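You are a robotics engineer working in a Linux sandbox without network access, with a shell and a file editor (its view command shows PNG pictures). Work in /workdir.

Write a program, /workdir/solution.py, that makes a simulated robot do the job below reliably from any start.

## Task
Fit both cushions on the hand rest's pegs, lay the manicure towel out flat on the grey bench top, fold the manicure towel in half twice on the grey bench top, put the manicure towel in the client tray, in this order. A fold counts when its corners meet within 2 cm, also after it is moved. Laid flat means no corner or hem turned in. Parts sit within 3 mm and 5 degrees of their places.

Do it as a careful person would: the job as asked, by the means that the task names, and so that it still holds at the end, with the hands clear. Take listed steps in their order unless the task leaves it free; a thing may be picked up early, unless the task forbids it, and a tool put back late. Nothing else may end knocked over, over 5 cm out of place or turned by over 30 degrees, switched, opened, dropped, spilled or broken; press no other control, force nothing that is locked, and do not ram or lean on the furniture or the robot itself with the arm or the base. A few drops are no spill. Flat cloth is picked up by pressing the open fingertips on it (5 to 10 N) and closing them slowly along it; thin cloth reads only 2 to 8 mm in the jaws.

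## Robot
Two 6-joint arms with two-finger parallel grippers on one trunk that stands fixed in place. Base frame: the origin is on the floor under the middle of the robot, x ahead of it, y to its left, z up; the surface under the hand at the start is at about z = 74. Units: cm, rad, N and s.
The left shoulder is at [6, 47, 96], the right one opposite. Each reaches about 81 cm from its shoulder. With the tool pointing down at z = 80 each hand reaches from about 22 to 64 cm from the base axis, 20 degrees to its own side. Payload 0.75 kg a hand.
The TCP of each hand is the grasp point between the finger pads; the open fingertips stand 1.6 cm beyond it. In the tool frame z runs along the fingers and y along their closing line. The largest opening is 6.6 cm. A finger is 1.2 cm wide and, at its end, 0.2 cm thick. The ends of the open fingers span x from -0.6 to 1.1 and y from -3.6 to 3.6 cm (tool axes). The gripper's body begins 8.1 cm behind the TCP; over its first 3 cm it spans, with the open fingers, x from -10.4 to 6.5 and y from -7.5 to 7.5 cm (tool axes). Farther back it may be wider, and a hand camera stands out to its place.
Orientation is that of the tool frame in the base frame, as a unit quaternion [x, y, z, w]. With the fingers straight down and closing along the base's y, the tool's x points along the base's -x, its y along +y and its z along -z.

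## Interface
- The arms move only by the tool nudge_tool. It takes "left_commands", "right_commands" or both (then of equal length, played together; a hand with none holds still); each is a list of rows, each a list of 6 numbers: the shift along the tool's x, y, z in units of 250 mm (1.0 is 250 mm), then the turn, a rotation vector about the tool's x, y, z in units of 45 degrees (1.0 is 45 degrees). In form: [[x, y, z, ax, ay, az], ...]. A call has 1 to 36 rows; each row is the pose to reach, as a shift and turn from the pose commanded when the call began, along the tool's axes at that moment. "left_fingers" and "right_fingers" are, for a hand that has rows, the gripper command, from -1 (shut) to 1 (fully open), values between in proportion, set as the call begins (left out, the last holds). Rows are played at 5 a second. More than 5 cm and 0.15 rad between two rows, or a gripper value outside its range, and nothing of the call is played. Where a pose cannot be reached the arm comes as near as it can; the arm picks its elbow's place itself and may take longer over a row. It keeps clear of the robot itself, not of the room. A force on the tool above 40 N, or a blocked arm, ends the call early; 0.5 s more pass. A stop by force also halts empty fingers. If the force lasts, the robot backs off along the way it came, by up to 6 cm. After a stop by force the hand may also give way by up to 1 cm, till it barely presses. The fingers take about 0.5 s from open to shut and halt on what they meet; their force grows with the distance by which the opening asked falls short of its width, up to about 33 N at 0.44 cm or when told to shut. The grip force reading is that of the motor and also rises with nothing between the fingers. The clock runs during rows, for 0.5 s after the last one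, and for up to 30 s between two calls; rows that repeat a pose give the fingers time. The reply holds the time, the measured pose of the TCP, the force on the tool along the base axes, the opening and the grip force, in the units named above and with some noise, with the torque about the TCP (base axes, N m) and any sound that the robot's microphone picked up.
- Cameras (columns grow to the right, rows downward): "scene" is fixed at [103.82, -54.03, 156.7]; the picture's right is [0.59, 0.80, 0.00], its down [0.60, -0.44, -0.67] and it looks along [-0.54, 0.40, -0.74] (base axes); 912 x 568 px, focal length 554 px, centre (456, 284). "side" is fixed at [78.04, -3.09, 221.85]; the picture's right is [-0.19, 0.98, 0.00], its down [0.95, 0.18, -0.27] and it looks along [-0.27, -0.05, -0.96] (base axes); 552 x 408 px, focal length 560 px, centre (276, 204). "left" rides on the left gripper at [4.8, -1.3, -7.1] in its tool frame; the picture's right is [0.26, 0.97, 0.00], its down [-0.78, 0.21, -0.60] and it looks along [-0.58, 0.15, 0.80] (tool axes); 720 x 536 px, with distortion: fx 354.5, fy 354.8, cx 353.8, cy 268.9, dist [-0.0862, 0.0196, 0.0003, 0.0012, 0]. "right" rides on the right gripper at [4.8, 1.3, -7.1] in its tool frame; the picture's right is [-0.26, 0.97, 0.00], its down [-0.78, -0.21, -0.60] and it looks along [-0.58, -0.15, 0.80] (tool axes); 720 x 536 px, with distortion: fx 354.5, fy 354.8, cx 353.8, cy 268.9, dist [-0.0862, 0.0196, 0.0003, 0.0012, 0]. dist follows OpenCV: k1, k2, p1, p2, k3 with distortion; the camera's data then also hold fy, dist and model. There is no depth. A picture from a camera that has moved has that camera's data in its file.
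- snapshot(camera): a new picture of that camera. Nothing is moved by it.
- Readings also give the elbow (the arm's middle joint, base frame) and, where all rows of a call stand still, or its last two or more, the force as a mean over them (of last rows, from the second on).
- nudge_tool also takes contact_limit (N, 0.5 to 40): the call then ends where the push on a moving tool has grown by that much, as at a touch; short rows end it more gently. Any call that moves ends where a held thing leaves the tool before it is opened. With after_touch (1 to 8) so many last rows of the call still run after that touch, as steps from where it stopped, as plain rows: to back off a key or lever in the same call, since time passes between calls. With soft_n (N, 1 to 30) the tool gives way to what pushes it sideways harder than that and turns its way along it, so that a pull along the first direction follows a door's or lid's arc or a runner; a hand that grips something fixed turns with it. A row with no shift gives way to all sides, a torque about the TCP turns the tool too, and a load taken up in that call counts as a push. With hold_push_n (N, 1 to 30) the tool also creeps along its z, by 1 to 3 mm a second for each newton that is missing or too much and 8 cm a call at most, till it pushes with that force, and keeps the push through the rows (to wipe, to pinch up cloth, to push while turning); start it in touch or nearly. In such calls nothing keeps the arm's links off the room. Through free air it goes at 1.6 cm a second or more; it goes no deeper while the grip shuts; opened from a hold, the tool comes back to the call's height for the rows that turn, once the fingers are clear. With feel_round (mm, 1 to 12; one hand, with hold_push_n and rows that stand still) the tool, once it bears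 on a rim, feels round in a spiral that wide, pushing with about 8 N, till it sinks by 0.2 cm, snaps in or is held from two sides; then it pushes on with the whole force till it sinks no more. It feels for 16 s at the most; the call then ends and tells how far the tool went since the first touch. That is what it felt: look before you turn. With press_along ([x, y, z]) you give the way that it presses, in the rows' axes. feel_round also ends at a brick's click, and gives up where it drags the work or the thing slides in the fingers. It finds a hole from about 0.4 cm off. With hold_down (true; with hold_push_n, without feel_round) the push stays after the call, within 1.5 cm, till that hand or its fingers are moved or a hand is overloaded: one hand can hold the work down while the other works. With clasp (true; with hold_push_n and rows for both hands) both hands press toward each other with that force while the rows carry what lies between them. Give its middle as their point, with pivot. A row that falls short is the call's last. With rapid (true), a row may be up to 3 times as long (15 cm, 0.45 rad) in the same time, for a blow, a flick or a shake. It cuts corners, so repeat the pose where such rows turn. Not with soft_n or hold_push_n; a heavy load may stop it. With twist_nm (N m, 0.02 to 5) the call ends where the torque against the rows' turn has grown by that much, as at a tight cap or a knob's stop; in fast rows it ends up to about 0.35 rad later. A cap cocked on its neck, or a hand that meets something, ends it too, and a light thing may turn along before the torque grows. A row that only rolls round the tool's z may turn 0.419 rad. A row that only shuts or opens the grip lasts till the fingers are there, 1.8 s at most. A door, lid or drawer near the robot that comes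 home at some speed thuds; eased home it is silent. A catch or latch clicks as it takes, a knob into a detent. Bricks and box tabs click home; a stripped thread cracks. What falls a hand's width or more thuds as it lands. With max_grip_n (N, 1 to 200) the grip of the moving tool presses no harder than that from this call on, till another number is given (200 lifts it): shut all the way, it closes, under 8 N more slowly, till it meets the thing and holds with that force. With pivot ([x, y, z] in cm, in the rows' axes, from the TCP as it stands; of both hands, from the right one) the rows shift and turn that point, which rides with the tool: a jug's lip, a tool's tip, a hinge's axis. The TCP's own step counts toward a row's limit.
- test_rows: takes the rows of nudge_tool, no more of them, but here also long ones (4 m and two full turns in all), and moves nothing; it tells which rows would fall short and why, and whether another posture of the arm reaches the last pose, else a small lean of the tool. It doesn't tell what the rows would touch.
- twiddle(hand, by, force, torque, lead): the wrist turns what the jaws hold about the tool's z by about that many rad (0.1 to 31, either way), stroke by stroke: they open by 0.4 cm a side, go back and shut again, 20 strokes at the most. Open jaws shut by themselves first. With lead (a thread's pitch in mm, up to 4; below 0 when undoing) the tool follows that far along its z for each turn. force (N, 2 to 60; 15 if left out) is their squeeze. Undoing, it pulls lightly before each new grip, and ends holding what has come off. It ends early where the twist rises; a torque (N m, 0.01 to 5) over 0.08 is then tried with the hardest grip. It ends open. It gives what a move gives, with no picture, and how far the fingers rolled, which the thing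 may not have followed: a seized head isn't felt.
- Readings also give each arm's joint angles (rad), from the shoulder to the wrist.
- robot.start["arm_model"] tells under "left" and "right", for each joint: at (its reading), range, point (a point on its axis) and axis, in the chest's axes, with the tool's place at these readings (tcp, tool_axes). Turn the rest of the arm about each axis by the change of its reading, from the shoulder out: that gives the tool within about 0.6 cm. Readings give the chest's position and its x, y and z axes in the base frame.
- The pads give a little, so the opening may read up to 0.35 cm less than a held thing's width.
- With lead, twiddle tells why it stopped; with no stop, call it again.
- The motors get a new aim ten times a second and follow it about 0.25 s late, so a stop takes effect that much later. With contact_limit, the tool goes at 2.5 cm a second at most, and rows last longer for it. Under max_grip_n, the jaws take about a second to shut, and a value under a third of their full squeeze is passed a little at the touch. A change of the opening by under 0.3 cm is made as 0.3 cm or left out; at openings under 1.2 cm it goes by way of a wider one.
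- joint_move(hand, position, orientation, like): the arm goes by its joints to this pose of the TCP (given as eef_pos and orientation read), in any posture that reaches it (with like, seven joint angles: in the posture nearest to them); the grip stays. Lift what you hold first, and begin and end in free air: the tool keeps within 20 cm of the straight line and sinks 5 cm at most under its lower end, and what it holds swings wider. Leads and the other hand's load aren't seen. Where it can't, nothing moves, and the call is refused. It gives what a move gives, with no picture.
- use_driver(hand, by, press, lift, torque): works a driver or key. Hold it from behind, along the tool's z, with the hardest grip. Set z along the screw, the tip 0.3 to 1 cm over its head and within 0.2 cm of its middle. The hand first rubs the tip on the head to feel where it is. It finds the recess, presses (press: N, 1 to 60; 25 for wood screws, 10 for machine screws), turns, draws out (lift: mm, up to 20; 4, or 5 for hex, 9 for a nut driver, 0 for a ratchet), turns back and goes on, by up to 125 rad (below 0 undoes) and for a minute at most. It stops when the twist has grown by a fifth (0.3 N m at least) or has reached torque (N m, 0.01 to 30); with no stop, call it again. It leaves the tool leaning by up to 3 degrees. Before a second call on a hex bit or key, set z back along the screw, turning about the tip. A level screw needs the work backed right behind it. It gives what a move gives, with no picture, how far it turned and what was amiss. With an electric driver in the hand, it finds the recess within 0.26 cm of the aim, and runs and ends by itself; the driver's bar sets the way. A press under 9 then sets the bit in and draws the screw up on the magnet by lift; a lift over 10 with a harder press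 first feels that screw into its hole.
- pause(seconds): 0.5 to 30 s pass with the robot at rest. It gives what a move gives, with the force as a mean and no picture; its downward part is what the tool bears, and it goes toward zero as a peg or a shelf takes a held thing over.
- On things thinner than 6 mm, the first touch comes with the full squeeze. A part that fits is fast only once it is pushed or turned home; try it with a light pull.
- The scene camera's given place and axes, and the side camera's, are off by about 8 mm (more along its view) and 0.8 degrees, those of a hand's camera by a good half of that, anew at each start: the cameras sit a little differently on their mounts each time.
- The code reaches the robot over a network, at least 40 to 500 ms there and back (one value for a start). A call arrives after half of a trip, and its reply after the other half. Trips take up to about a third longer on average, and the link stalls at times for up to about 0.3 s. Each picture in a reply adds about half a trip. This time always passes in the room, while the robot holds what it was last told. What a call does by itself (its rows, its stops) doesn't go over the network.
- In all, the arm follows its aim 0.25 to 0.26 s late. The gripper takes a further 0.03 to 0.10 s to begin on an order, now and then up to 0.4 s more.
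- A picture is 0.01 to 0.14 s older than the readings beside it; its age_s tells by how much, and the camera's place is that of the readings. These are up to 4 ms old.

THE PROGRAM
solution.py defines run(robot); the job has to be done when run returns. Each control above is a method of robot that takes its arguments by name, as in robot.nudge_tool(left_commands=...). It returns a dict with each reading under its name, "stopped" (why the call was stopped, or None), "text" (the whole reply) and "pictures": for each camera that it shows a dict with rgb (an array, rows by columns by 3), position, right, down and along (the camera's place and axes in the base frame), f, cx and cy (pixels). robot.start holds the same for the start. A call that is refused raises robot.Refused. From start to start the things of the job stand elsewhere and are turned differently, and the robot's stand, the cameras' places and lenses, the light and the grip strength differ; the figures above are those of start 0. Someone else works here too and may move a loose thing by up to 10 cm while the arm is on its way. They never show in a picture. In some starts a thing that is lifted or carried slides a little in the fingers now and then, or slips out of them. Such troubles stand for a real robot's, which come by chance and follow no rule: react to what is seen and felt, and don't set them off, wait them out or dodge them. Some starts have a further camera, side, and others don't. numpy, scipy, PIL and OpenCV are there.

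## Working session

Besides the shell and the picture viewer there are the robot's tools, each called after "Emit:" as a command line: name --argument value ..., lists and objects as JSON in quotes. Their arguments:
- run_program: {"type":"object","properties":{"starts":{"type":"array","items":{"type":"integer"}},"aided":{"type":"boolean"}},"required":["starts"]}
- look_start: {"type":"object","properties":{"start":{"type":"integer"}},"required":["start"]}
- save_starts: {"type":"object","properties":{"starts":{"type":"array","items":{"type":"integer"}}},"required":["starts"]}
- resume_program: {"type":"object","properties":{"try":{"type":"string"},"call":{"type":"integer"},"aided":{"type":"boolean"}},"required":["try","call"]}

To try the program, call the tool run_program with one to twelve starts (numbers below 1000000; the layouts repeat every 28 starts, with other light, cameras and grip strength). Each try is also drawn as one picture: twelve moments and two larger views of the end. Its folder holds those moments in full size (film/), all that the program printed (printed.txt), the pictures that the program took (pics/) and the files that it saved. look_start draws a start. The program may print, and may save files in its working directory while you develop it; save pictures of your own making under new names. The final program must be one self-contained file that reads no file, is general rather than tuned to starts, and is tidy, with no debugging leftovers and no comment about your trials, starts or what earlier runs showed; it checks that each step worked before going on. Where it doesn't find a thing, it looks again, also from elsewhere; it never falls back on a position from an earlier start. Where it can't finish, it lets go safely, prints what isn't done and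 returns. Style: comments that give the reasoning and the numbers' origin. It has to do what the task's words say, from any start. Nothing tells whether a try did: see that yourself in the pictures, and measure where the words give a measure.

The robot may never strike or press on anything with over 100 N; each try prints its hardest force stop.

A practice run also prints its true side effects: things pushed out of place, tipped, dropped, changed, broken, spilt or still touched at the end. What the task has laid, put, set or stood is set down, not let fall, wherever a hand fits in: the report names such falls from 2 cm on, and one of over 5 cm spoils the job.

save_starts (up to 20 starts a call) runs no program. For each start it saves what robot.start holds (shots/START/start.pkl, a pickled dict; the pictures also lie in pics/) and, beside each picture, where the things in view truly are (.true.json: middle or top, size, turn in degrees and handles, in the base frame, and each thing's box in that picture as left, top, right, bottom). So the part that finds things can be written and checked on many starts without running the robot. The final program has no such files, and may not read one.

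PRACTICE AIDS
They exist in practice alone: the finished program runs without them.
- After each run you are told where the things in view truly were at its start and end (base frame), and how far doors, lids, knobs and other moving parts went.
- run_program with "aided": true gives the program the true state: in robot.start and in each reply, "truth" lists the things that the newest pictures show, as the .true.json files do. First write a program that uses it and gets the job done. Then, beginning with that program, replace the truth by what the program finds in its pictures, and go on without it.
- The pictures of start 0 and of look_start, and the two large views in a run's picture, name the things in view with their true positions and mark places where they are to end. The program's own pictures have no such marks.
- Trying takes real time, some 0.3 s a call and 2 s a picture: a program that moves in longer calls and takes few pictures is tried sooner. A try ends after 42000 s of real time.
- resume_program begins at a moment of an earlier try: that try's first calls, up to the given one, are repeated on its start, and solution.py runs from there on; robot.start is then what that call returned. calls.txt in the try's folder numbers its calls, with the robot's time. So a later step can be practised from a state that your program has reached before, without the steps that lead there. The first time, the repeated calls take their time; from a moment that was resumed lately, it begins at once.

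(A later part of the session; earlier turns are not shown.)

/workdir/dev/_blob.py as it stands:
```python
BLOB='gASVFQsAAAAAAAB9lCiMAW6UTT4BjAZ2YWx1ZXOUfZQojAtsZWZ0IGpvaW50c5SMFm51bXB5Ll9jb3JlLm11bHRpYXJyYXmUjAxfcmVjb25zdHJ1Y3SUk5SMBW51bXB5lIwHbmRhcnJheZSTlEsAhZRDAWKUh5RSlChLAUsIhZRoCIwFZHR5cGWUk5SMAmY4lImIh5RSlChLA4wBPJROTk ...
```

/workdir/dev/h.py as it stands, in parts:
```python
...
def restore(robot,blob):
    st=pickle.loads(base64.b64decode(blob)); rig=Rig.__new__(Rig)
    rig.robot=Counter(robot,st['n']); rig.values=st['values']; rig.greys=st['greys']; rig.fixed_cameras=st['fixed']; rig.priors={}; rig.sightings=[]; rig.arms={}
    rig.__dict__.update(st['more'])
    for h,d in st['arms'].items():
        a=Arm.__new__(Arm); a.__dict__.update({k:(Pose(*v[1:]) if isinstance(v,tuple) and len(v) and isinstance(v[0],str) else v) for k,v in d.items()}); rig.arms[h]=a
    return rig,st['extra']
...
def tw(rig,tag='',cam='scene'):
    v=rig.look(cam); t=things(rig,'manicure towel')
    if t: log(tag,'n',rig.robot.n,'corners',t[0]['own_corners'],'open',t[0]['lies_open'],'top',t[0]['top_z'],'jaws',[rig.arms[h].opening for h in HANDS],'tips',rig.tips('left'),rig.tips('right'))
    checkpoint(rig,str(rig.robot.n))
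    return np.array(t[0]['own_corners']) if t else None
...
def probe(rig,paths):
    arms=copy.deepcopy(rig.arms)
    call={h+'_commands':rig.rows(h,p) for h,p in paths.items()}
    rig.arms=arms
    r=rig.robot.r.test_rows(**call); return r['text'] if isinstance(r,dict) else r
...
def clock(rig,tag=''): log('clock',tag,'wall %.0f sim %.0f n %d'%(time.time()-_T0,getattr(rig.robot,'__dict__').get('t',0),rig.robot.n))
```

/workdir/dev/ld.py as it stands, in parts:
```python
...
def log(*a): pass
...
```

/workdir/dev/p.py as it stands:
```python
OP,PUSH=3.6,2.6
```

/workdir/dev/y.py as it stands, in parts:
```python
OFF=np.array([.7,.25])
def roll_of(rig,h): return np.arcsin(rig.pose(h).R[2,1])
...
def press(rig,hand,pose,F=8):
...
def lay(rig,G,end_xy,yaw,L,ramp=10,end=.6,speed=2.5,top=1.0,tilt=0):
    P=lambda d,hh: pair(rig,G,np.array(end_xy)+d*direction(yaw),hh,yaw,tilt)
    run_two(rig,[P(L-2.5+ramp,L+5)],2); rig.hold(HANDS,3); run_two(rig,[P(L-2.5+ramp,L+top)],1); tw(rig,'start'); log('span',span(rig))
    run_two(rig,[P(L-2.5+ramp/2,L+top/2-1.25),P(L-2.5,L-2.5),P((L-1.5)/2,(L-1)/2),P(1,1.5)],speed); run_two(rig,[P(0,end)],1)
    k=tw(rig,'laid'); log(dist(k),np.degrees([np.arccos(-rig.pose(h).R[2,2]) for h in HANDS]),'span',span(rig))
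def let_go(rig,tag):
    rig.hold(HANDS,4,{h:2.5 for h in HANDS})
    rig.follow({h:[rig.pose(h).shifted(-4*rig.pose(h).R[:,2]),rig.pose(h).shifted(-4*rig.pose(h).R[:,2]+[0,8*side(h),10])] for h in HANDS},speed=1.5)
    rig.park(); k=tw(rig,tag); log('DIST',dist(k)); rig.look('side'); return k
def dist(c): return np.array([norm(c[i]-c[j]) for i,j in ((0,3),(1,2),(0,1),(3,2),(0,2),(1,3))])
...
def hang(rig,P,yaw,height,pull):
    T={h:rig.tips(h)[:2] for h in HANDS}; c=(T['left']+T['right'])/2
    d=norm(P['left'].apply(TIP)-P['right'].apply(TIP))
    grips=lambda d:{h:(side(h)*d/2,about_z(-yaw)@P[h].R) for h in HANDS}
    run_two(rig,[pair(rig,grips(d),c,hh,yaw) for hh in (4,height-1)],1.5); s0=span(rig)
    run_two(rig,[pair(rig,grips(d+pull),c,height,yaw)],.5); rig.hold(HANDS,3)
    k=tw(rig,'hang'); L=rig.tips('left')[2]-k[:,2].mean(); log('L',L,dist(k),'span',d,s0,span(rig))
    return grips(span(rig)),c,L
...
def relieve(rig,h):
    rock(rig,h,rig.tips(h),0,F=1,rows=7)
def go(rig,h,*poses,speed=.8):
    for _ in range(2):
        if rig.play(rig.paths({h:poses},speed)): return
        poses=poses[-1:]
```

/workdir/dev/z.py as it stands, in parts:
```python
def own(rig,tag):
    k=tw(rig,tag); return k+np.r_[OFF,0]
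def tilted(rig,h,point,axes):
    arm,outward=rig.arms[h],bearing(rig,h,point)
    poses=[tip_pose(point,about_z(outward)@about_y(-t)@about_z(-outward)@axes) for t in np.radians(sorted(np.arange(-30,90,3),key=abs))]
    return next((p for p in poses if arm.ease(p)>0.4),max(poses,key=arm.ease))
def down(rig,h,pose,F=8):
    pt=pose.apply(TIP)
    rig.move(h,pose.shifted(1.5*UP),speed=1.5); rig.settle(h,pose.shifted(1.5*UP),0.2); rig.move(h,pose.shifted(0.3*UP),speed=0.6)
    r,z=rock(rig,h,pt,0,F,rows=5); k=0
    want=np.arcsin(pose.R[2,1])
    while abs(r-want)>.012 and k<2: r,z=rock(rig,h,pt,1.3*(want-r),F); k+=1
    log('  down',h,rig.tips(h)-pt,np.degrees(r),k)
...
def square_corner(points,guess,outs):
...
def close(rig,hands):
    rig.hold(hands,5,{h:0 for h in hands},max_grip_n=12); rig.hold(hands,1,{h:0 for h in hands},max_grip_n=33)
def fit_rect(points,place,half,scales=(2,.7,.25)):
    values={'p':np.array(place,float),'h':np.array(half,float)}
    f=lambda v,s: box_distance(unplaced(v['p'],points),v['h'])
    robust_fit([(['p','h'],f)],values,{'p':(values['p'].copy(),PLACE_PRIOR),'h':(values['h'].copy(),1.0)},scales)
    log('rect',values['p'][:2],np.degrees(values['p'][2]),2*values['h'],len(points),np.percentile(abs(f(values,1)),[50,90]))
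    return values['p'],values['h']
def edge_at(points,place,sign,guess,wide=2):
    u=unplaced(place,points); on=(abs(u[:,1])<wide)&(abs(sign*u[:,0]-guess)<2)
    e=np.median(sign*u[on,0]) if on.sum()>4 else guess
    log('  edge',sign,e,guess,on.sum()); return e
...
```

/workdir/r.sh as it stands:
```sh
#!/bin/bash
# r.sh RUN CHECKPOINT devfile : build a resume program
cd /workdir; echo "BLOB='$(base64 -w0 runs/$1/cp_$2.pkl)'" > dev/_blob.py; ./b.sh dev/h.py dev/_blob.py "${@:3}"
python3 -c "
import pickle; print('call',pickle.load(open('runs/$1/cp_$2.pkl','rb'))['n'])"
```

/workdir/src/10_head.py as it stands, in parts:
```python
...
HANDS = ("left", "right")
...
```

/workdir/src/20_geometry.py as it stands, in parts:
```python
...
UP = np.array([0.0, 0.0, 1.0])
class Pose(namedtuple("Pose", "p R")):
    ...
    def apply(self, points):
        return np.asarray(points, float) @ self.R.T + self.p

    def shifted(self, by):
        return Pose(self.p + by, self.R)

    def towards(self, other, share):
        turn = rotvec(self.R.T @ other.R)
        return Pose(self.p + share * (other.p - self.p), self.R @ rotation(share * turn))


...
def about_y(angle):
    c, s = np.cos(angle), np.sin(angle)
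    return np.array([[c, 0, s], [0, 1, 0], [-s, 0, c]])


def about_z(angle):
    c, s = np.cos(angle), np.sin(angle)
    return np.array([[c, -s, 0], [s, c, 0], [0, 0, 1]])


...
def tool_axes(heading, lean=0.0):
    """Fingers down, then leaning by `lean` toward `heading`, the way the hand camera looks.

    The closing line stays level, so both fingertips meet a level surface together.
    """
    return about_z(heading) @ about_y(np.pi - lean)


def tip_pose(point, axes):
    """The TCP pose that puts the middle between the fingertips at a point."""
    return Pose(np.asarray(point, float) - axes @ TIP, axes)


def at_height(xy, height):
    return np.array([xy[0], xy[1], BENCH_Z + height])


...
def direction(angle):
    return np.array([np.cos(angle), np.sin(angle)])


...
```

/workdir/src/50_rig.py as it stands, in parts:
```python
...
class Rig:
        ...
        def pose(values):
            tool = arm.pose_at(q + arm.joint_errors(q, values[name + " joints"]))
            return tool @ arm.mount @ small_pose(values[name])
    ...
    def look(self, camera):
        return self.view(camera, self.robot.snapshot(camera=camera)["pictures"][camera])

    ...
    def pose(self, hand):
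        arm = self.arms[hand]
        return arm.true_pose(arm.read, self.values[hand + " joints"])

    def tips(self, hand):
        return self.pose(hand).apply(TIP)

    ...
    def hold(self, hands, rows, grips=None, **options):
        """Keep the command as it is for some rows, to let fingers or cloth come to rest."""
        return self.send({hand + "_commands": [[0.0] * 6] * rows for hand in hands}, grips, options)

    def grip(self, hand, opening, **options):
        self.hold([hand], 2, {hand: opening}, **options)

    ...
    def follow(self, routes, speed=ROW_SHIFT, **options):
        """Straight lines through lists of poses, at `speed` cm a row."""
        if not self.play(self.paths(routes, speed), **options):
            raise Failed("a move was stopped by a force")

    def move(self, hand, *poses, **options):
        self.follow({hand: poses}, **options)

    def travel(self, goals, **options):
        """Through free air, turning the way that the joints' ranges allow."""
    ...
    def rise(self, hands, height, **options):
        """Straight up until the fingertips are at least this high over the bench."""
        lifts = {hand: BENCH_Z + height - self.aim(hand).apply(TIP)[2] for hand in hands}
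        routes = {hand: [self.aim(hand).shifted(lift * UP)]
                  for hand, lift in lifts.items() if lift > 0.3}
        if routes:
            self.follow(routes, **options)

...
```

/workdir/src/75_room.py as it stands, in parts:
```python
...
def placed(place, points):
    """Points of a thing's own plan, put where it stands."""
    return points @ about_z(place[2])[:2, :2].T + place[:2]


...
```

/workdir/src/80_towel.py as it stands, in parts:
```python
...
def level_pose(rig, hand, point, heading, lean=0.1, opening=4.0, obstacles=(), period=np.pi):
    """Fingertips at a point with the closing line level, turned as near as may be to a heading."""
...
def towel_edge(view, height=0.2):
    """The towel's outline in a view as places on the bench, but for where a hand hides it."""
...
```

```bash
cd /workdir && ./crop.sh 063_start5 6; cut -c1-170 runs/063_start5/log.txt
```

```text
clock  wall 6 sim 0 n 318
fold 1 n 322 corners [[43.3, 32.3, 74.4], [44.5, -6.3, 74.1], [45.2, -6.5, 74.8], [43.7, 32.2, 74.6]] open 0.5 top 75.3 jaws [2.46, 2.53] tips [32.29 31.34 82.77] [32.09 
corners {'right': array([45.22, -6.87]), 'left': array([31.98, -7.45])} [[45.2  -6.05 74.1 ]
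 [45.9  -6.25 74.8 ]]
E [-0.68 -0.62  0.  ]
  down left [ 0.21 -0.16  1.81] 0.5431164846271933 0
  down right [0.11 0.11 0.24] 0.4160216193651388 0
squeezed n 344 corners [[43.3, 32.3, 74.4], [43.9, -5.2, 74.1], [44.8, -5.9, 76.5], [43.7, 32.2, 74.6]] open 0.48 top 77.0 jaws [3.19, 0.48] tips [33.9  -6.19 75.81] [43.
pinched n 349 corners [[43.0, 32.1, 74.4], [43.9, -5.2, 74.1], [44.9, -5.9, 76.4], [43.4, 32.0, 74.6]] open 0.48 top 77.1 jaws [0.18, 0.44] tips [33.91 -6.18 75.81] [43.6
clock  wall 288 sim 519 n 353
lifted n 355 corners [[43.9, 29.0, 74.4], [43.7, -7.3, 80.8], [44.6, -7.9, 83.2], [44.3, 28.8, 74.6]] open 0.46 top 83.5 jaws [0.18, 0.18] tips [34.12 -6.72 80.92] [43.43
[[ 0.28 -0.59 -0.11]
 [ 1.18 -1.19  2.29]]
high n 359 corners [[51.7, -6.2, 74.6], [44.1, -15.5, 105.5], [44.9, -16.1, 108.0], [52.1, -6.6, 74.9]] open 0.16 top 108.2 jaws [0.18, 0.18] tips [ 34.43 -14.86 105.56] 
half n 362 corners [[51.7, -6.2, 74.5], [44.3, -23.9, 92.4], [45.1, -24.5, 94.9], [52.0, -6.7, 74.5]] open 0.28 top 95.1 jaws [0.18, 0.2] tips [ 34.5  -23.87  92.49] [ 43
goal 4.0 -8.916209252877266
near n 366 corners [[51.7, -6.2, 74.5], [48.1, -11.0, 79.0], [48.5, -10.3, 81.4], [52.0, -6.7, 74.5]] open 0.26 top 81.7 jaws [0.18, 0.18] tips [ 38.46 -12.91  79.22] [ 4
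tilt [30.05  3.  ]
Traceback (most recent call last):
  File "solution.py", line 1345, in g
    try: f(robot)
         ~^^^^^^^
  File "solution.py", line 1518, in run
    run_two(rig,[B(dx,y-.5,2.5,20,90),G],1); k=own(rig,'over'); rig.look('right'); rig.look('left'); log(dist(k))
    ~~~~~~~^^^^^^^^^^^^^^^^^^^^^^^^^^^^^^^^
  File "solution.py", line 1390, in run_two
    rig.follow({h:[g[h] for g in goals] for h in HANDS},speed=speed)
    ~~~~~~~~~~^^^^^^^^^^^^^^^^^^^^^^^^^^^^^^^^^^^^^^^^^^^^^^^^^^^^^^
  File "solution.py", line 610, in follow
    raise Failed("a move was stopped by a force")
<run_path>.Failed: a move was stopped by a force
```

View /workdir/v/a.png

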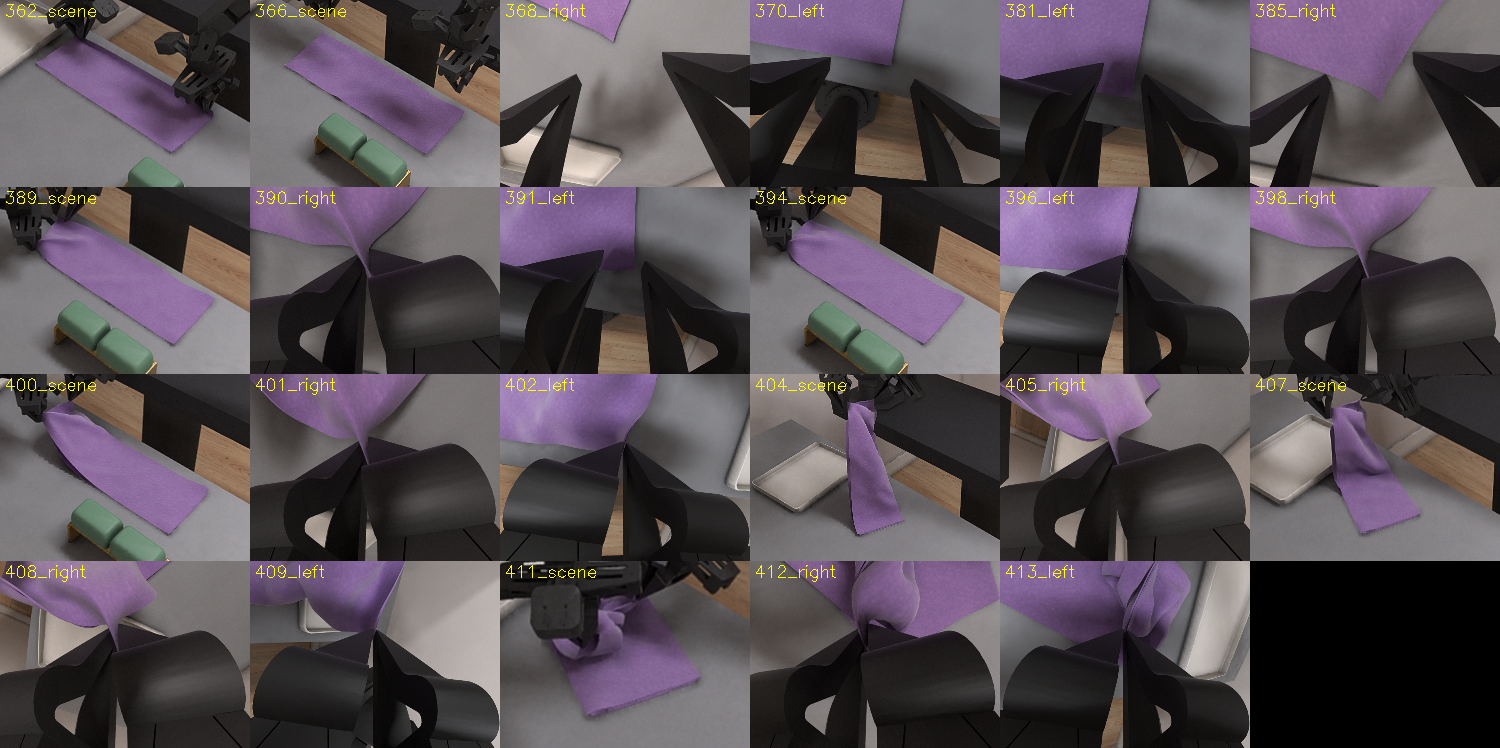

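```bash
cd /workdir && cat > dev/t21.py <<'E'
def drag_in(rig,h,tray,start_dir):
    # low drag into the tray, the gripped corner leading
    p0=rig.tips(h)[:2]; R0=rig.pose(h).R; a=tray[2]-np.radians(35); u=direction(a)
    end=placed(tray,np.array([10,-7.]))-2.4*u
    pts=[(p0,3,start_dir),(p0+[-2,-3],12,start_dir-.3),(p0+[-8,-10],20,start_dir-.8),(end-30*u+[0,3],21,a),(end-22*u,15,a),(end-14*u,8,a),(end-5*u,3.5,a),(end,1.6,a)]
    for seg in (pts[:2],pts[2:4],pts[4:6],pts[6:]):
        rig.move(h,*[tilted(rig,h,at_height(p,hh),tool_axes(b,0)) for p,hh,b in seg],speed=2); k=own(rig,'carry'); log(dist(k))
    rig.hold([h],3,{h:2.0}); rig.move(h,rig.pose(h).shifted(3*UP),rig.pose(h).shifted(20*UP),speed=2)
    k=own(rig,'tray'); log('RES',dist(k)); rig.look(h); rig.look('side'); clock(rig)
def stack_grab(rig,guess):
    o=np.pi/4; h='right'
    rig.travel({h:tilted(rig,h,at_height(guess+[1,1],9),tool_axes(o,0))},grips={h:6.6},max_grip_n=33)
    c=square_corner(towel_edge(rig.look(h),.4),guess,[[0,1],[1,0]]); log('corner',c,guess); pr=c-3.0*direction(o)
    down(rig,h,level_pose(rig,h,at_height(pr,0),o,0,6.6,period=2*np.pi)); rig.look(h)
    close(rig,[h]); relieve(rig,h); rig.look(h); k=own(rig,'stack'); log(dist(k))
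    drag_in(rig,h,np.array([45.9,-38.25,np.radians(6)]),o)
@guarded
def run(robot):
    rig,_=restore(robot,BLOB); clock(rig)
    mid=(rig.tips('left')+rig.tips('right'))[:2]/2
    rig.hold(HANDS,2,{h:2.5 for h in HANDS}); rig.rise(HANDS,4); rig.follow({h:[rig.pose(h).shifted([5,0,9])] for h in HANDS},grips={h:6.6 for h in HANDS}); k=own(rig,'fold 1')
    pl,half=fit_rect(np.concatenate([towel_edge(rig.look(h),.3) for h in HANDS]),np.r_[mid+[6,0],0],[6.8,19.6])
    yaw=pl[2]
    R={'left':tool_axes(yaw+np.pi,-np.radians(10)),'right':tool_axes(yaw+np.pi/2,0)}
    P=lambda h,x,hh=0: tip_pose(at_height(placed(pl,np.array([x,0.])),hh),R[h])
    rig.travel({'right':P('right',half[0]-1,5),'left':P('left',-half[0],9).shifted([0,18,0])},grips={h:6.6 for h in HANDS},max_grip_n=33)
    e=edge_at(towel_edge(rig.look('right'),.4),pl,1,half[0],3)
    R['right']=about_z(yaw)@about_y(np.radians(BIAS))@tool_axes(np.pi/2,0)
    G={'right':P('right',e+OUT-OP/2)}; rig.grip('right',OP); log('outer low',G['right'].apply([.35,-2,1.6]),G['right'].apply([.35,2,1.6]))
    down(rig,'right',G['right']); rig.look('right'); close(rig,['right']); relieve(rig,'right'); rig.look('right'); tw(rig,'scooped')
    R['right']=about_z(yaw)@about_y(np.radians(ROLL))@tool_axes(np.pi/2,np.radians(8)); G['right']=P('right',e+OUT-OP/2,.6)
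    go(rig,'right',G['right'])
    for x in (0,1.4):
        g=P('left',-half[0]+x,0.5); log(probe(rig,{'left':[rig.pose('left').towards(g,s) for s in (.5,1)]})[:300])
    rig.move('left',P('left',-half[0]-.5,4),grips={'left':OPN}); f=edge_at(towel_edge(rig.look('left'),.4),pl,-1,half[0]-1)
    G['left']=P('left',-f+1.0); press(rig,'left',G['left']); rig.look('left'); tw(rig,'pressed')
    close(rig,['left']); tw(rig,'pinched'); rig.look('right'); rig.look('left')
    G,c,L=hang(rig,G,yaw+np.pi/2,24,.5); rig.look('side'); rig.look('right'); rig.look('left')
    lay(rig,G,(c[0],-14),np.pi/2,np.clip(L,17.5,20),end=.8,tilt=25); k=let_go(rig,'fold 2'); log('RES',dist(k)); clock(rig)
    if dist(k).max()<4.5: stack_grab(rig,k[:,:2].max(0)+OFF)
E
echo "OP,OUT,BIAS,ROLL,OPN=4.2,1.0,3,10,4.0" > dev/p.py; echo "042_start5 318 dev/y.py dev/z.py dev/p.py dev/t21.py" > dev/cur; ./r.sh $(cat dev/cur); python3 dev/mock.py 061_start5 1500; python3 - <<'E'
import sys; sys.path.insert(0,'/workdir/dev')
from ld import *
R=about_y(np.radians(10))@tool_axes(np.pi/2,0); print(R)
E
```

```text
call 318
mock time 86
5  0.17  0.13] [ 0.03 -0.07  0.14] first -0.0 level -0.4 roll -0.4 1 [0 0 0]
pressed n 358 corners [[43.3, 32.3, 74.4], [44.5, -6.3, 74.1], [45.2, -6.5, 74.8], [43.7, 32.2, 74.6]] open 0.5 top 75.3 jaws [4.0, 0.3] tips [40.66 -4.64 74.14] [51.15 -7.93 75.27]
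pinched n 361 corners [[43.3, 32.3, 74.4], [44.5, -6.3, 74.1], [45.2, -6.5, 74.8], [43.7, 32.2, 74.6]] open 0.5 top 75.3 jaws [0.3, 0.3] tips [40.66 -4.64 74.14] [51.15 -7.93 75.27]
hang n 367 corners [[43.3, 32.3, 74.4], [44.5, -6.3, 74.1], [45.2, -6.5, 74.8], [43.7, 32.2, 74.6]] open 0.5 top 75.3 jaws [0.3, 0.3] tips [38.55 -5.88 97.75] [55.19 -5.87 99.11]
L 23.27037915227261 [ 0.46  1.01 38.62 38.73 38.85 38.51] span 14.228358776485052 15.945431674086397 16.70366721184112
start n 374 corners [[43.3, 32.3, 74.4], [44.5, -6.3, 74.1], [45.2, -6.5, 74.8], [43.7, 32.2, 74.6]] open 0.5 top 75.3 jaws [0.3, 0.3] tips [37.54 13.38 93.49] [50.37 10.05 94.65]
span 13.309008944831174
laid n 377 corners [[43.3, 32.3, 74.4], [44.5, -6.3, 74.1], [45.2, -6.5, 74.8], [43.7, 32.2, 74.6]] open 0.5 top 75.3 jaws [0.3, 0.3] tips [ 37.57 -13.97  74.79] [ 54.86 -13.7   76.68]
[ 0.46  1.01 38.62 38.73 38.85 38.51] [45.81 39.63] span 17.390166565573125
fold 2 n 381 corners [[43.3, 32.3, 74.4], [44.5, -6.3, 74.1], [45.2, -6.5, 74.8], [43.7, 32.2, 74.6]] open 0.5 top 75.3 jaws [6.6, 6.6] tips [30.07 35.92 98.15] [ 29.77 -35.97  97.8 ]
DIST [ 0.46  1.01 38.62 38.73 38.85 38.51]
RES [ 0.46  1.01 38.62 38.73 38.85 38.51]
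clock  wall 1 sim 86 n 382

[[-0.   -0.98 -0.17]
 [-1.    0.    0.  ]
 [-0.    0.17 -0.98]]
```

Emit:
resume_program --try "042_start5" --call 318 --aided true

```text
start 5: the program ran to its end; ended at 552 s after 62 calls; force stops 0; side effects: none; picture: runs/065_start5/film.png
truly, at the start (base frame, cm): cushion middle [39.5, 39.2, 75.8], turned 127.0 degrees; cushion middle [43.4, 11.7, 75.8], turned -27.0 degrees; manicure towel middle [51.1, -9.8, 76.1], its own corners [[51.1, 1.2, 74.1], [40.4, -8.0, 74.5], [57.4, -20.4, 74.1], [57.5, -4.6, 75.6]], 27% lying open; grey bench top top [58.0, -10.0, 74.0], turned -90.0 degrees; tray top [44.2, -34.8, 74.4], turned -88.0 degrees; hand rest middle [54.0, 24.5, 77.1], turned -90.0 degrees; client tray middle [44.2, -34.8, 75.1], turned -88.0 degrees
truly, at the end (base frame, cm): cushion middle [54.2, 28.9, 80.8], turned -90.0 degrees; cushion middle [54.2, 20.0, 80.8], turned -90.0 degrees; manicure towel middle [37.2, -5.7, 74.9], its own corners [[37.2, 6.6, 74.4], [34.0, 3.7, 74.1], [43.9, 2.1, 74.1], [47.5, -0.7, 74.1]], 29% lying open; grey bench top top [58.0, -10.0, 74.0], turned -90.0 degrees; tray top [45.2, -38.5, 74.4], turned -84.0 degrees; client tray middle [45.2, -38.5, 75.1], turned -84.0 degrees; hand rest middle [54.2, 24.5, 77.1], turned -90.0 degrees
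```

```bash
cd /workdir; R=$(ls runs|tail -1); cut -c1-210 runs/$R/log.txt; ./crop.sh $R 6
```

```text
clock  wall 4 sim 0 n 318
fold 1 n 322 corners [[44.4, 14.8, 74.4], [44.4, -23.9, 74.1], [45.2, -24.2, 74.8], [44.8, 14.7, 74.6]] open 0.51 top 75.6 jaws [6.6, 6.53] tips [37.19 13.71 86.53] [ 37.05 -23.64  86.42]
rect [38.32 -4.76] -0.47480840784871436 [13.94 39.88] 2019 [0.22 0.69]
  edge 1 6.827082454612168 6.969946591896375 153
outer low [46.04 -4.83 73.9 ] [42.05 -4.79 74.1 ]
  down right [0.23 0.19 0.32] 2.4705758048008892 0
scooped n 336 corners [[46.4, 14.2, 74.5], [45.3, -22.3, 74.1], [46.1, -22.5, 74.7], [47.1, 13.1, 74.3]] open 0.46 top 76.8 jaws [6.6, 0.33] tips [31.61 13.24 83.34] [44.2  -4.42 74.46]
every row is in reach
every row is in reach
  edge -1 4.359314241486693 5.969946591896375 19
  press left [-0.03 -0.08  0.56] [ 0.08 -0.23  0.5 ] [ 0.08 -0.19  0.49] [-0.03  0.24  0.61] [0.06 0.03 0.49] first 1.2 level 1.8 roll 1.8 2 [  6.  -13.3  12.9]
pressed n 353 corners [[47.8, 12.9, 74.5], [45.1, -22.4, 74.1], [45.8, -22.7, 74.8], [48.4, 11.8, 74.3]] open 0.46 top 76.7 jaws [3.96, 0.24] tips [35.02 -4.71 74.49] [44.   -5.21 74.61]
pinched n 356 corners [[47.4, 12.8, 74.5], [43.1, -22.5, 74.1], [43.4, -22.8, 74.8], [48.0, 11.7, 74.3]] open 0.44 top 77.4 jaws [0.22, 0.24] tips [34.91 -4.87 74.55] [43.97 -5.21 74.63]
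hang n 362 corners [[37.8, -3.5, 77.2], [35.6, -6.2, 77.4], [44.5, -7.9, 80.7], [47.9, -4.9, 85.1]] open 0.11 top 100.2 jaws [0.2, 0.24] tips [34.59 -5.04 98.01] [44.26 -5.08 97.91]
L 17.90992558162138 [12.9   9.64  3.49  6.32  8.75 14.57] span 9.106184981586763 9.235055596476206 9.670712061746375
start n 369 corners [[37.2, 13.8, 74.1], [33.8, 10.2, 74.1], [43.5, 10.5, 74.8], [47.3, 10.5, 81.3]] open 0.11 top 95.8 jaws [0.2, 0.24] tips [34.76 11.53 93.37] [44.43 11.52 93.04]
span 9.682397474362883
laid n 372 corners [[35.7, 5.6, 74.4], [32.9, 2.3, 74.1], [42.9, 1.8, 74.1], [46.8, -0.5, 74.1]] open 0.28 top 78.1 jaws [0.2, 0.24] tips [ 34.67 -14.09  74.87] [ 44.29 -13.78  74.99]
[12.67 10.01  4.34  4.53  8.15 14.18] [37.17 33.82] span 9.632175733444278
fold 2 n 377 corners [[37.2, 6.6, 74.4], [34.0, 3.7, 74.1], [43.9, 2.1, 74.1], [47.5, -0.7, 74.1]] open 0.29 top 78.4 jaws [6.56, 6.53] tips [29.67 36.01 98.16] [ 29.96 -35.95  98.42]
DIST [12.63 10.03  4.33  4.56  8.08 14.2 ]
RES [12.63 10.03  4.33  4.56  8.08 14.2 ]
clock  wall 763 sim 552 n 378
```

View /workdir/v/a.png

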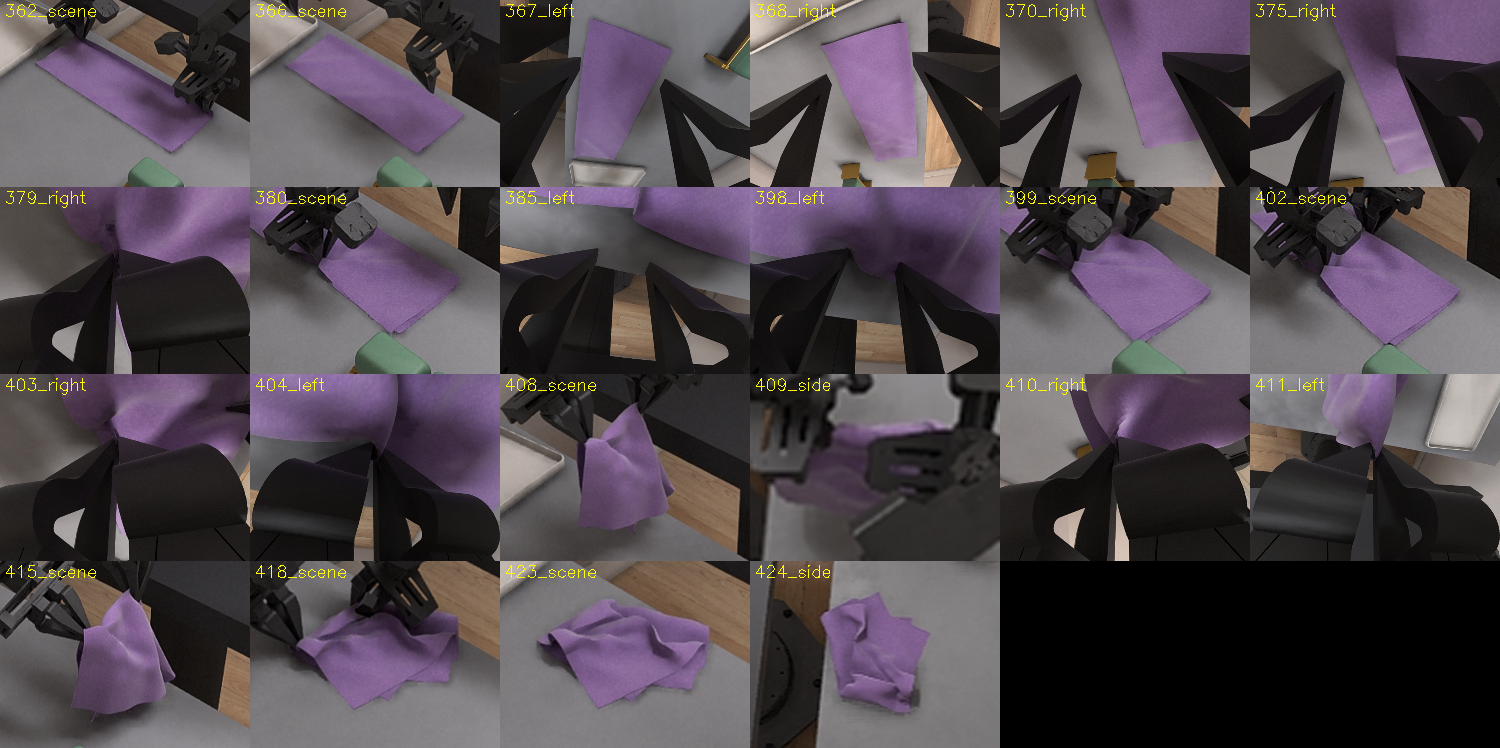

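```bash
cd /workdir && python3 - <<'E'
s=open('dev/t21.py').read(); i=s.index('@guarded')
open('dev/z.py','a').write(s[:i]+'''def hover(rig,h,lift):
    target=rig.pose(h).shifted(lift*UP); relieve(rig,h); zs=[]
    for _ in range(7):
        zs.append(rig.pose(h).p[2]-target.p[2])
        if zs[-1]>-.12: break
        rig.move(h,target,speed=.5)
    log('  hover',h,np.array(zs),rig.pose(h).p-target.p,np.degrees(roll_of(rig,h)))
def see_strip(rig):
    mid=(rig.tips('left')+rig.tips('right'))[:2]/2
    rig.hold(HANDS,2,{h:2.5 for h in HANDS}); rig.rise(HANDS,4); rig.follow({h:[rig.pose(h).shifted([5,0,9])] for h in HANDS},grips={h:6.6 for h in HANDS}); k=own(rig,'fold 1')
    return fit_rect(np.concatenate([towel_edge(rig.look(h),.3) for h in HANDS]),np.r_[mid+[6,0],0],[6.8,19.6])
''')
E
cat > dev/t22.py <<'E'
@guarded
def run(robot):
    rig,_=restore(robot,BLOB); clock(rig)
    pl,half=see_strip(rig); yaw=pl[2]
    R={'left':tool_axes(yaw+np.pi,-np.radians(10)),'right':tool_axes(yaw,0)}
    P=lambda h,x,hh=0: tip_pose(at_height(placed(pl,np.array([x,DY])),hh),R[h])
    G={'right':P('right',half[0]-1.3),'left':P('left',-half[0]+1.4)}
    rig.travel({'right':G['right'].shifted(4*UP),'left':G['left'].shifted([0,16,9])},grips={h:OP for h in HANDS},max_grip_n=33)
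    press(rig,'right',G['right']); rig.move('left',G['left'].shifted([-1,0,4])); press(rig,'left',G['left']); tw(rig,'pressed')
    rig.hold(HANDS,4,{h:MID for h in HANDS},max_grip_n=12); tw(rig,'humped'); rig.look('right')
    hover(rig,'right',LIFT); tw(rig,'hover'); rig.look('right')
    close(rig,HANDS); tw(rig,'pinched'); rig.look('right'); rig.look('left')
    G,c,L=hang(rig,G,yaw+np.pi/2,24,.5); rig.look('right')
    if dist(tw(rig,'hang')).max()>6: return
    lay(rig,G,(c[0],-14),np.pi/2,np.clip(L,17.5,20),end=.8,tilt=25); k=let_go(rig,'fold 2'); log('RES',dist(k)); clock(rig)
    if dist(k).max()<4.5: stack_grab(rig,k[:,:2].max(0)+OFF)
E
echo "OP,MID,LIFT,DY=6.6,2.0,.45,0" > dev/p.py; echo "042_start5 318 dev/y.py dev/z.py dev/p.py dev/t22.py" > dev/cur; ./r.sh $(cat dev/cur); python3 dev/mock.py 061_start5 300
```

```text
call 318
mock time 59

L 21.545317557568538 [ 0.46  1.01 38.62 38.73 38.85 38.51] span 14.758852648335091 17.14305591958275 17.355949058279744
hang n 367 corners [[43.3, 32.3, 74.4], [44.5, -6.3, 74.1], [45.2, -6.5, 74.8], [43.7, 32.2, 74.6]] open 0.5 top 75.3 jaws [0.3, 0.3] tips [38.16 -5.8  96.02] [55.38 -4.81 98.01]
```

Emit:
resume_program --try "042_start5" --call 318 --aided true

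```text
start 5: the program ran to its end; ended at 590 s after 86 calls; force stops 0; side effects: none; picture: runs/066_start5/film.png
truly, at the start (base frame, cm): cushion middle [39.5, 39.2, 75.8], turned 127.0 degrees; cushion middle [43.4, 11.7, 75.8], turned -27.0 degrees; manicure towel middle [51.1, -9.8, 76.1], its own corners [[51.1, 1.2, 74.1], [40.4, -8.0, 74.5], [57.4, -20.4, 74.1], [57.5, -4.6, 75.6]], 27% lying open; grey bench top top [58.0, -10.0, 74.0], turned -90.0 degrees; tray top [44.2, -34.8, 74.4], turned -88.0 degrees; hand rest middle [54.0, 24.5, 77.1], turned -90.0 degrees; client tray middle [44.2, -34.8, 75.1], turned -88.0 degrees
truly, at the end (base frame, cm): cushion middle [54.2, 28.9, 80.8], turned -90.0 degrees; cushion middle [54.2, 20.0, 80.8], turned -90.0 degrees; manicure towel middle [45.0, -39.6, 76.5], its own corners [[56.1, -43.6, 76.0], [54.7, -42.2, 75.5], [55.1, -42.5, 74.5], [55.7, -44.3, 76.0]], 15% lying open; grey bench top top [58.0, -10.0, 74.0], turned -90.0 degrees; tray top [45.2, -38.5, 74.4], turned -84.0 degrees; client tray middle [45.2, -38.5, 75.1], turned -84.0 degrees; hand rest middle [54.2, 24.5, 77.1], turned -90.0 degrees
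   [346] STOP stopped in row 2 (left hand): the held thing left the tool; the commanded pose is now the measured one
```

```bash
cd /workdir; R=$(ls runs|tail -1); cut -c1-200 runs/$R/log.txt; ./crop.sh $R 6 5
```

```text
clock  wall 4 sim 0 n 318
fold 1 n 322 corners [[44.4, 14.8, 74.4], [44.4, -23.9, 74.1], [45.2, -24.2, 74.8], [44.8, 14.7, 74.6]] open 0.51 top 75.6 jaws [6.6, 6.53] tips [37.24 13.7  86.54] [ 37.03 -23.61  86.45]
rect [38.31 -4.72] -0.4528165414047075 [13.94 39.9 ] 2020 [0.22 0.69]
  press right [0.06 0.03 0.53] [0.19 0.12 0.48] [0.13 0.13 0.54] [-0.06 -0.1   0.56] [0.   0.04 0.46] first 0.6 level 0.4 roll 0.3 2 [11.4 12.9 14.5]
  press left [ 0.04 -0.14  0.88] [ 0.04 -0.25  0.58] [-0.   -0.23  0.66] [-0.02  0.13  0.66] [ 0.04 -0.01  0.55] first 1.3 level 0.3 roll 0.2 2 [  6.4 -14.8  11.7]
pressed n 345 corners [[44.3, 14.9, 74.4], [44.4, -23.7, 74.1], [45.1, -23.9, 74.8], [44.8, 14.9, 74.6]] open 0.5 top 75.6 jaws [6.56, 6.51] tips [32.78 -4.69 74.55] [43.98 -4.75 74.48]
humped n 347 corners [[43.6, 12.8, 74.4], [44.3, -21.6, 74.1], [44.9, -21.7, 74.8], [44.0, 12.7, 74.6]] open 0.44 top 76.9 jaws [1.94, 1.96] tips [32.81 -4.61 74.55] [43.95 -4.74 74.5 ]
  hover right [-0.46 -0.41 -0.4  -0.36  0.14] [0.1  0.03 0.14] 0.3142543189607692
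hover n 354 corners [[43.6, 12.8, 74.4], [44.4, -21.5, 74.1], [45.0, -21.6, 74.8], [44.0, 12.7, 74.6]] open 0.44 top 77.6 jaws [1.87, 1.91] tips [32.81 -4.62 74.58] [44.05 -4.72 75.08]
pinched n 358 corners [[44.5, 12.1, 74.4], [44.5, -20.8, 74.1], [45.2, -20.8, 74.8], [44.8, 12.0, 74.6]] open 0.42 top 77.9 jaws [0.31, 0.4] tips [32.81 -4.62 74.58] [44.05 -4.62 75.21]
hang n 364 corners [[43.8, -3.1, 81.0], [43.2, -3.1, 80.8], [44.9, -5.8, 81.4], [44.9, -3.0, 81.5]] open 0.07 top 100.8 jaws [0.31, 0.4] tips [32.77 -4.55 98.3 ] [44.15 -4.65 98.14]
L 17.127926499662095 [1.21 3.25 0.63 2.8  2.94 1.84] span 11.237260372899003 11.124786200025255 11.373358176208324
hang n 366 corners [[43.8, -3.1, 81.0], [43.2, -3.1, 80.8], [44.9, -5.9, 81.4], [44.9, -3.1, 81.5]] open 0.07 top 100.8 jaws [0.31, 0.4] tips [32.77 -4.55 98.3 ] [44.15 -4.65 98.14]
start n 370 corners [[43.2, 13.3, 75.7], [42.7, 13.2, 75.4], [44.8, 9.9, 75.8], [45.1, 13.0, 76.7]] open 0.07 top 94.3 jaws [0.29, 0.4] tips [32.75 11.07 92.79] [44.3  10.86 92.67]
span 11.550773218513186
laid n 373 corners [[42.5, 3.6, 74.4], [41.4, 3.4, 74.1], [43.1, 2.2, 74.1], [42.8, 3.7, 74.7]] open 0.23 top 77.6 jaws [0.29, 0.48] tips [ 32.97 -13.92  74.81] [ 44.09 -13.47  75.32]
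[0.44 2.08 1.16 1.64 1.55 1.55] [31.62 24.72] span 11.146165003523228
fold 2 n 378 corners [[43.5, 3.7, 74.4], [42.4, 3.6, 74.1], [44.0, 2.2, 74.1], [43.8, 3.8, 74.7]] open 0.26 top 76.2 jaws [6.6, 6.6] tips [29.97 35.89 98.03] [ 30.05 -36.2   98.37]
DIST [0.44 2.13 1.14 1.72 1.61 1.54]
RES [0.44 2.13 1.14 1.72 1.61 1.54]
clock  wall 737 sim 554 n 379
no edge 0
corner [44.6   4.05] [44.7   4.05]
  down right [0.23 0.19 0.72] 0.24482205779670685 0
stack n 391 corners [[43.7, 3.4, 75.1], [43.1, 2.5, 74.3], [43.7, 2.9, 74.3], [44.0, 3.1, 75.7]] open 0.23 top 77.1 jaws [6.6, 0.62] tips [29.99 35.92 98.27] [43.05  1.73 74.72]
[0.73 0.72 1.35 1.45 0.94 1.77]
carry n 393 corners [[41.5, -0.1, 84.2], [40.4, -0.8, 83.8], [40.9, -0.7, 83.6], [41.8, -0.5, 84.7]] open 0.17 top 86.3 jaws [6.6, 0.59] tips [29.98 35.92 98.29] [40.37 -1.41 84.16]
[0.71 0.55 1.36 1.44 1.04 1.69]
carry n 395 corners [[29.2, -25.7, 97.5], [28.5, -25.2, 96.4], [29.0, -25.6, 96.6], [29.0, -25.9, 97.8]] open 0.1 top 98.0 jaws [6.6, 0.51] tips [29.98 35.93 98.31] [ 28.05 -25.32  95.9 ]
[0.41 0.67 1.4  1.24 0.93 1.64]
carry n 397 corners [[43.2, -36.7, 83.0], [42.4, -36.1, 82.0], [42.8, -36.5, 82.1], [43.0, -36.8, 83.3]] open 0.12 top 83.7 jaws [6.6, 0.51] tips [29.98 35.95 98.33] [ 41.76 -36.26  81.69]
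[0.37 0.57 1.41 1.25 1.   1.59]
carry n 399 corners [[55.8, -43.2, 76.6], [55.0, -42.6, 75.6], [55.2, -42.8, 75.1], [55.6, -43.3, 77.0]] open 0.14 top 81.7 jaws [6.6, 0.51] tips [29.99 35.96 98.36] [ 54.4  -42.79  75.42]
[0.46 0.57 1.41 2.   1.66 1.68]
tray n 402 corners [[56.1, -43.6, 76.0], [54.7, -42.2, 75.5], [55.1, -42.5, 74.5], [55.7, -44.3, 76.0]] open 0.15 top 81.1 jaws [6.6, 2.0] tips [29.98 35.96 98.38] [ 54.36 -42.91  94.64]
RES [0.81 1.12 2.04 2.42 2.11 2.38]
clock  wall 1133 sim 590 n 404
```

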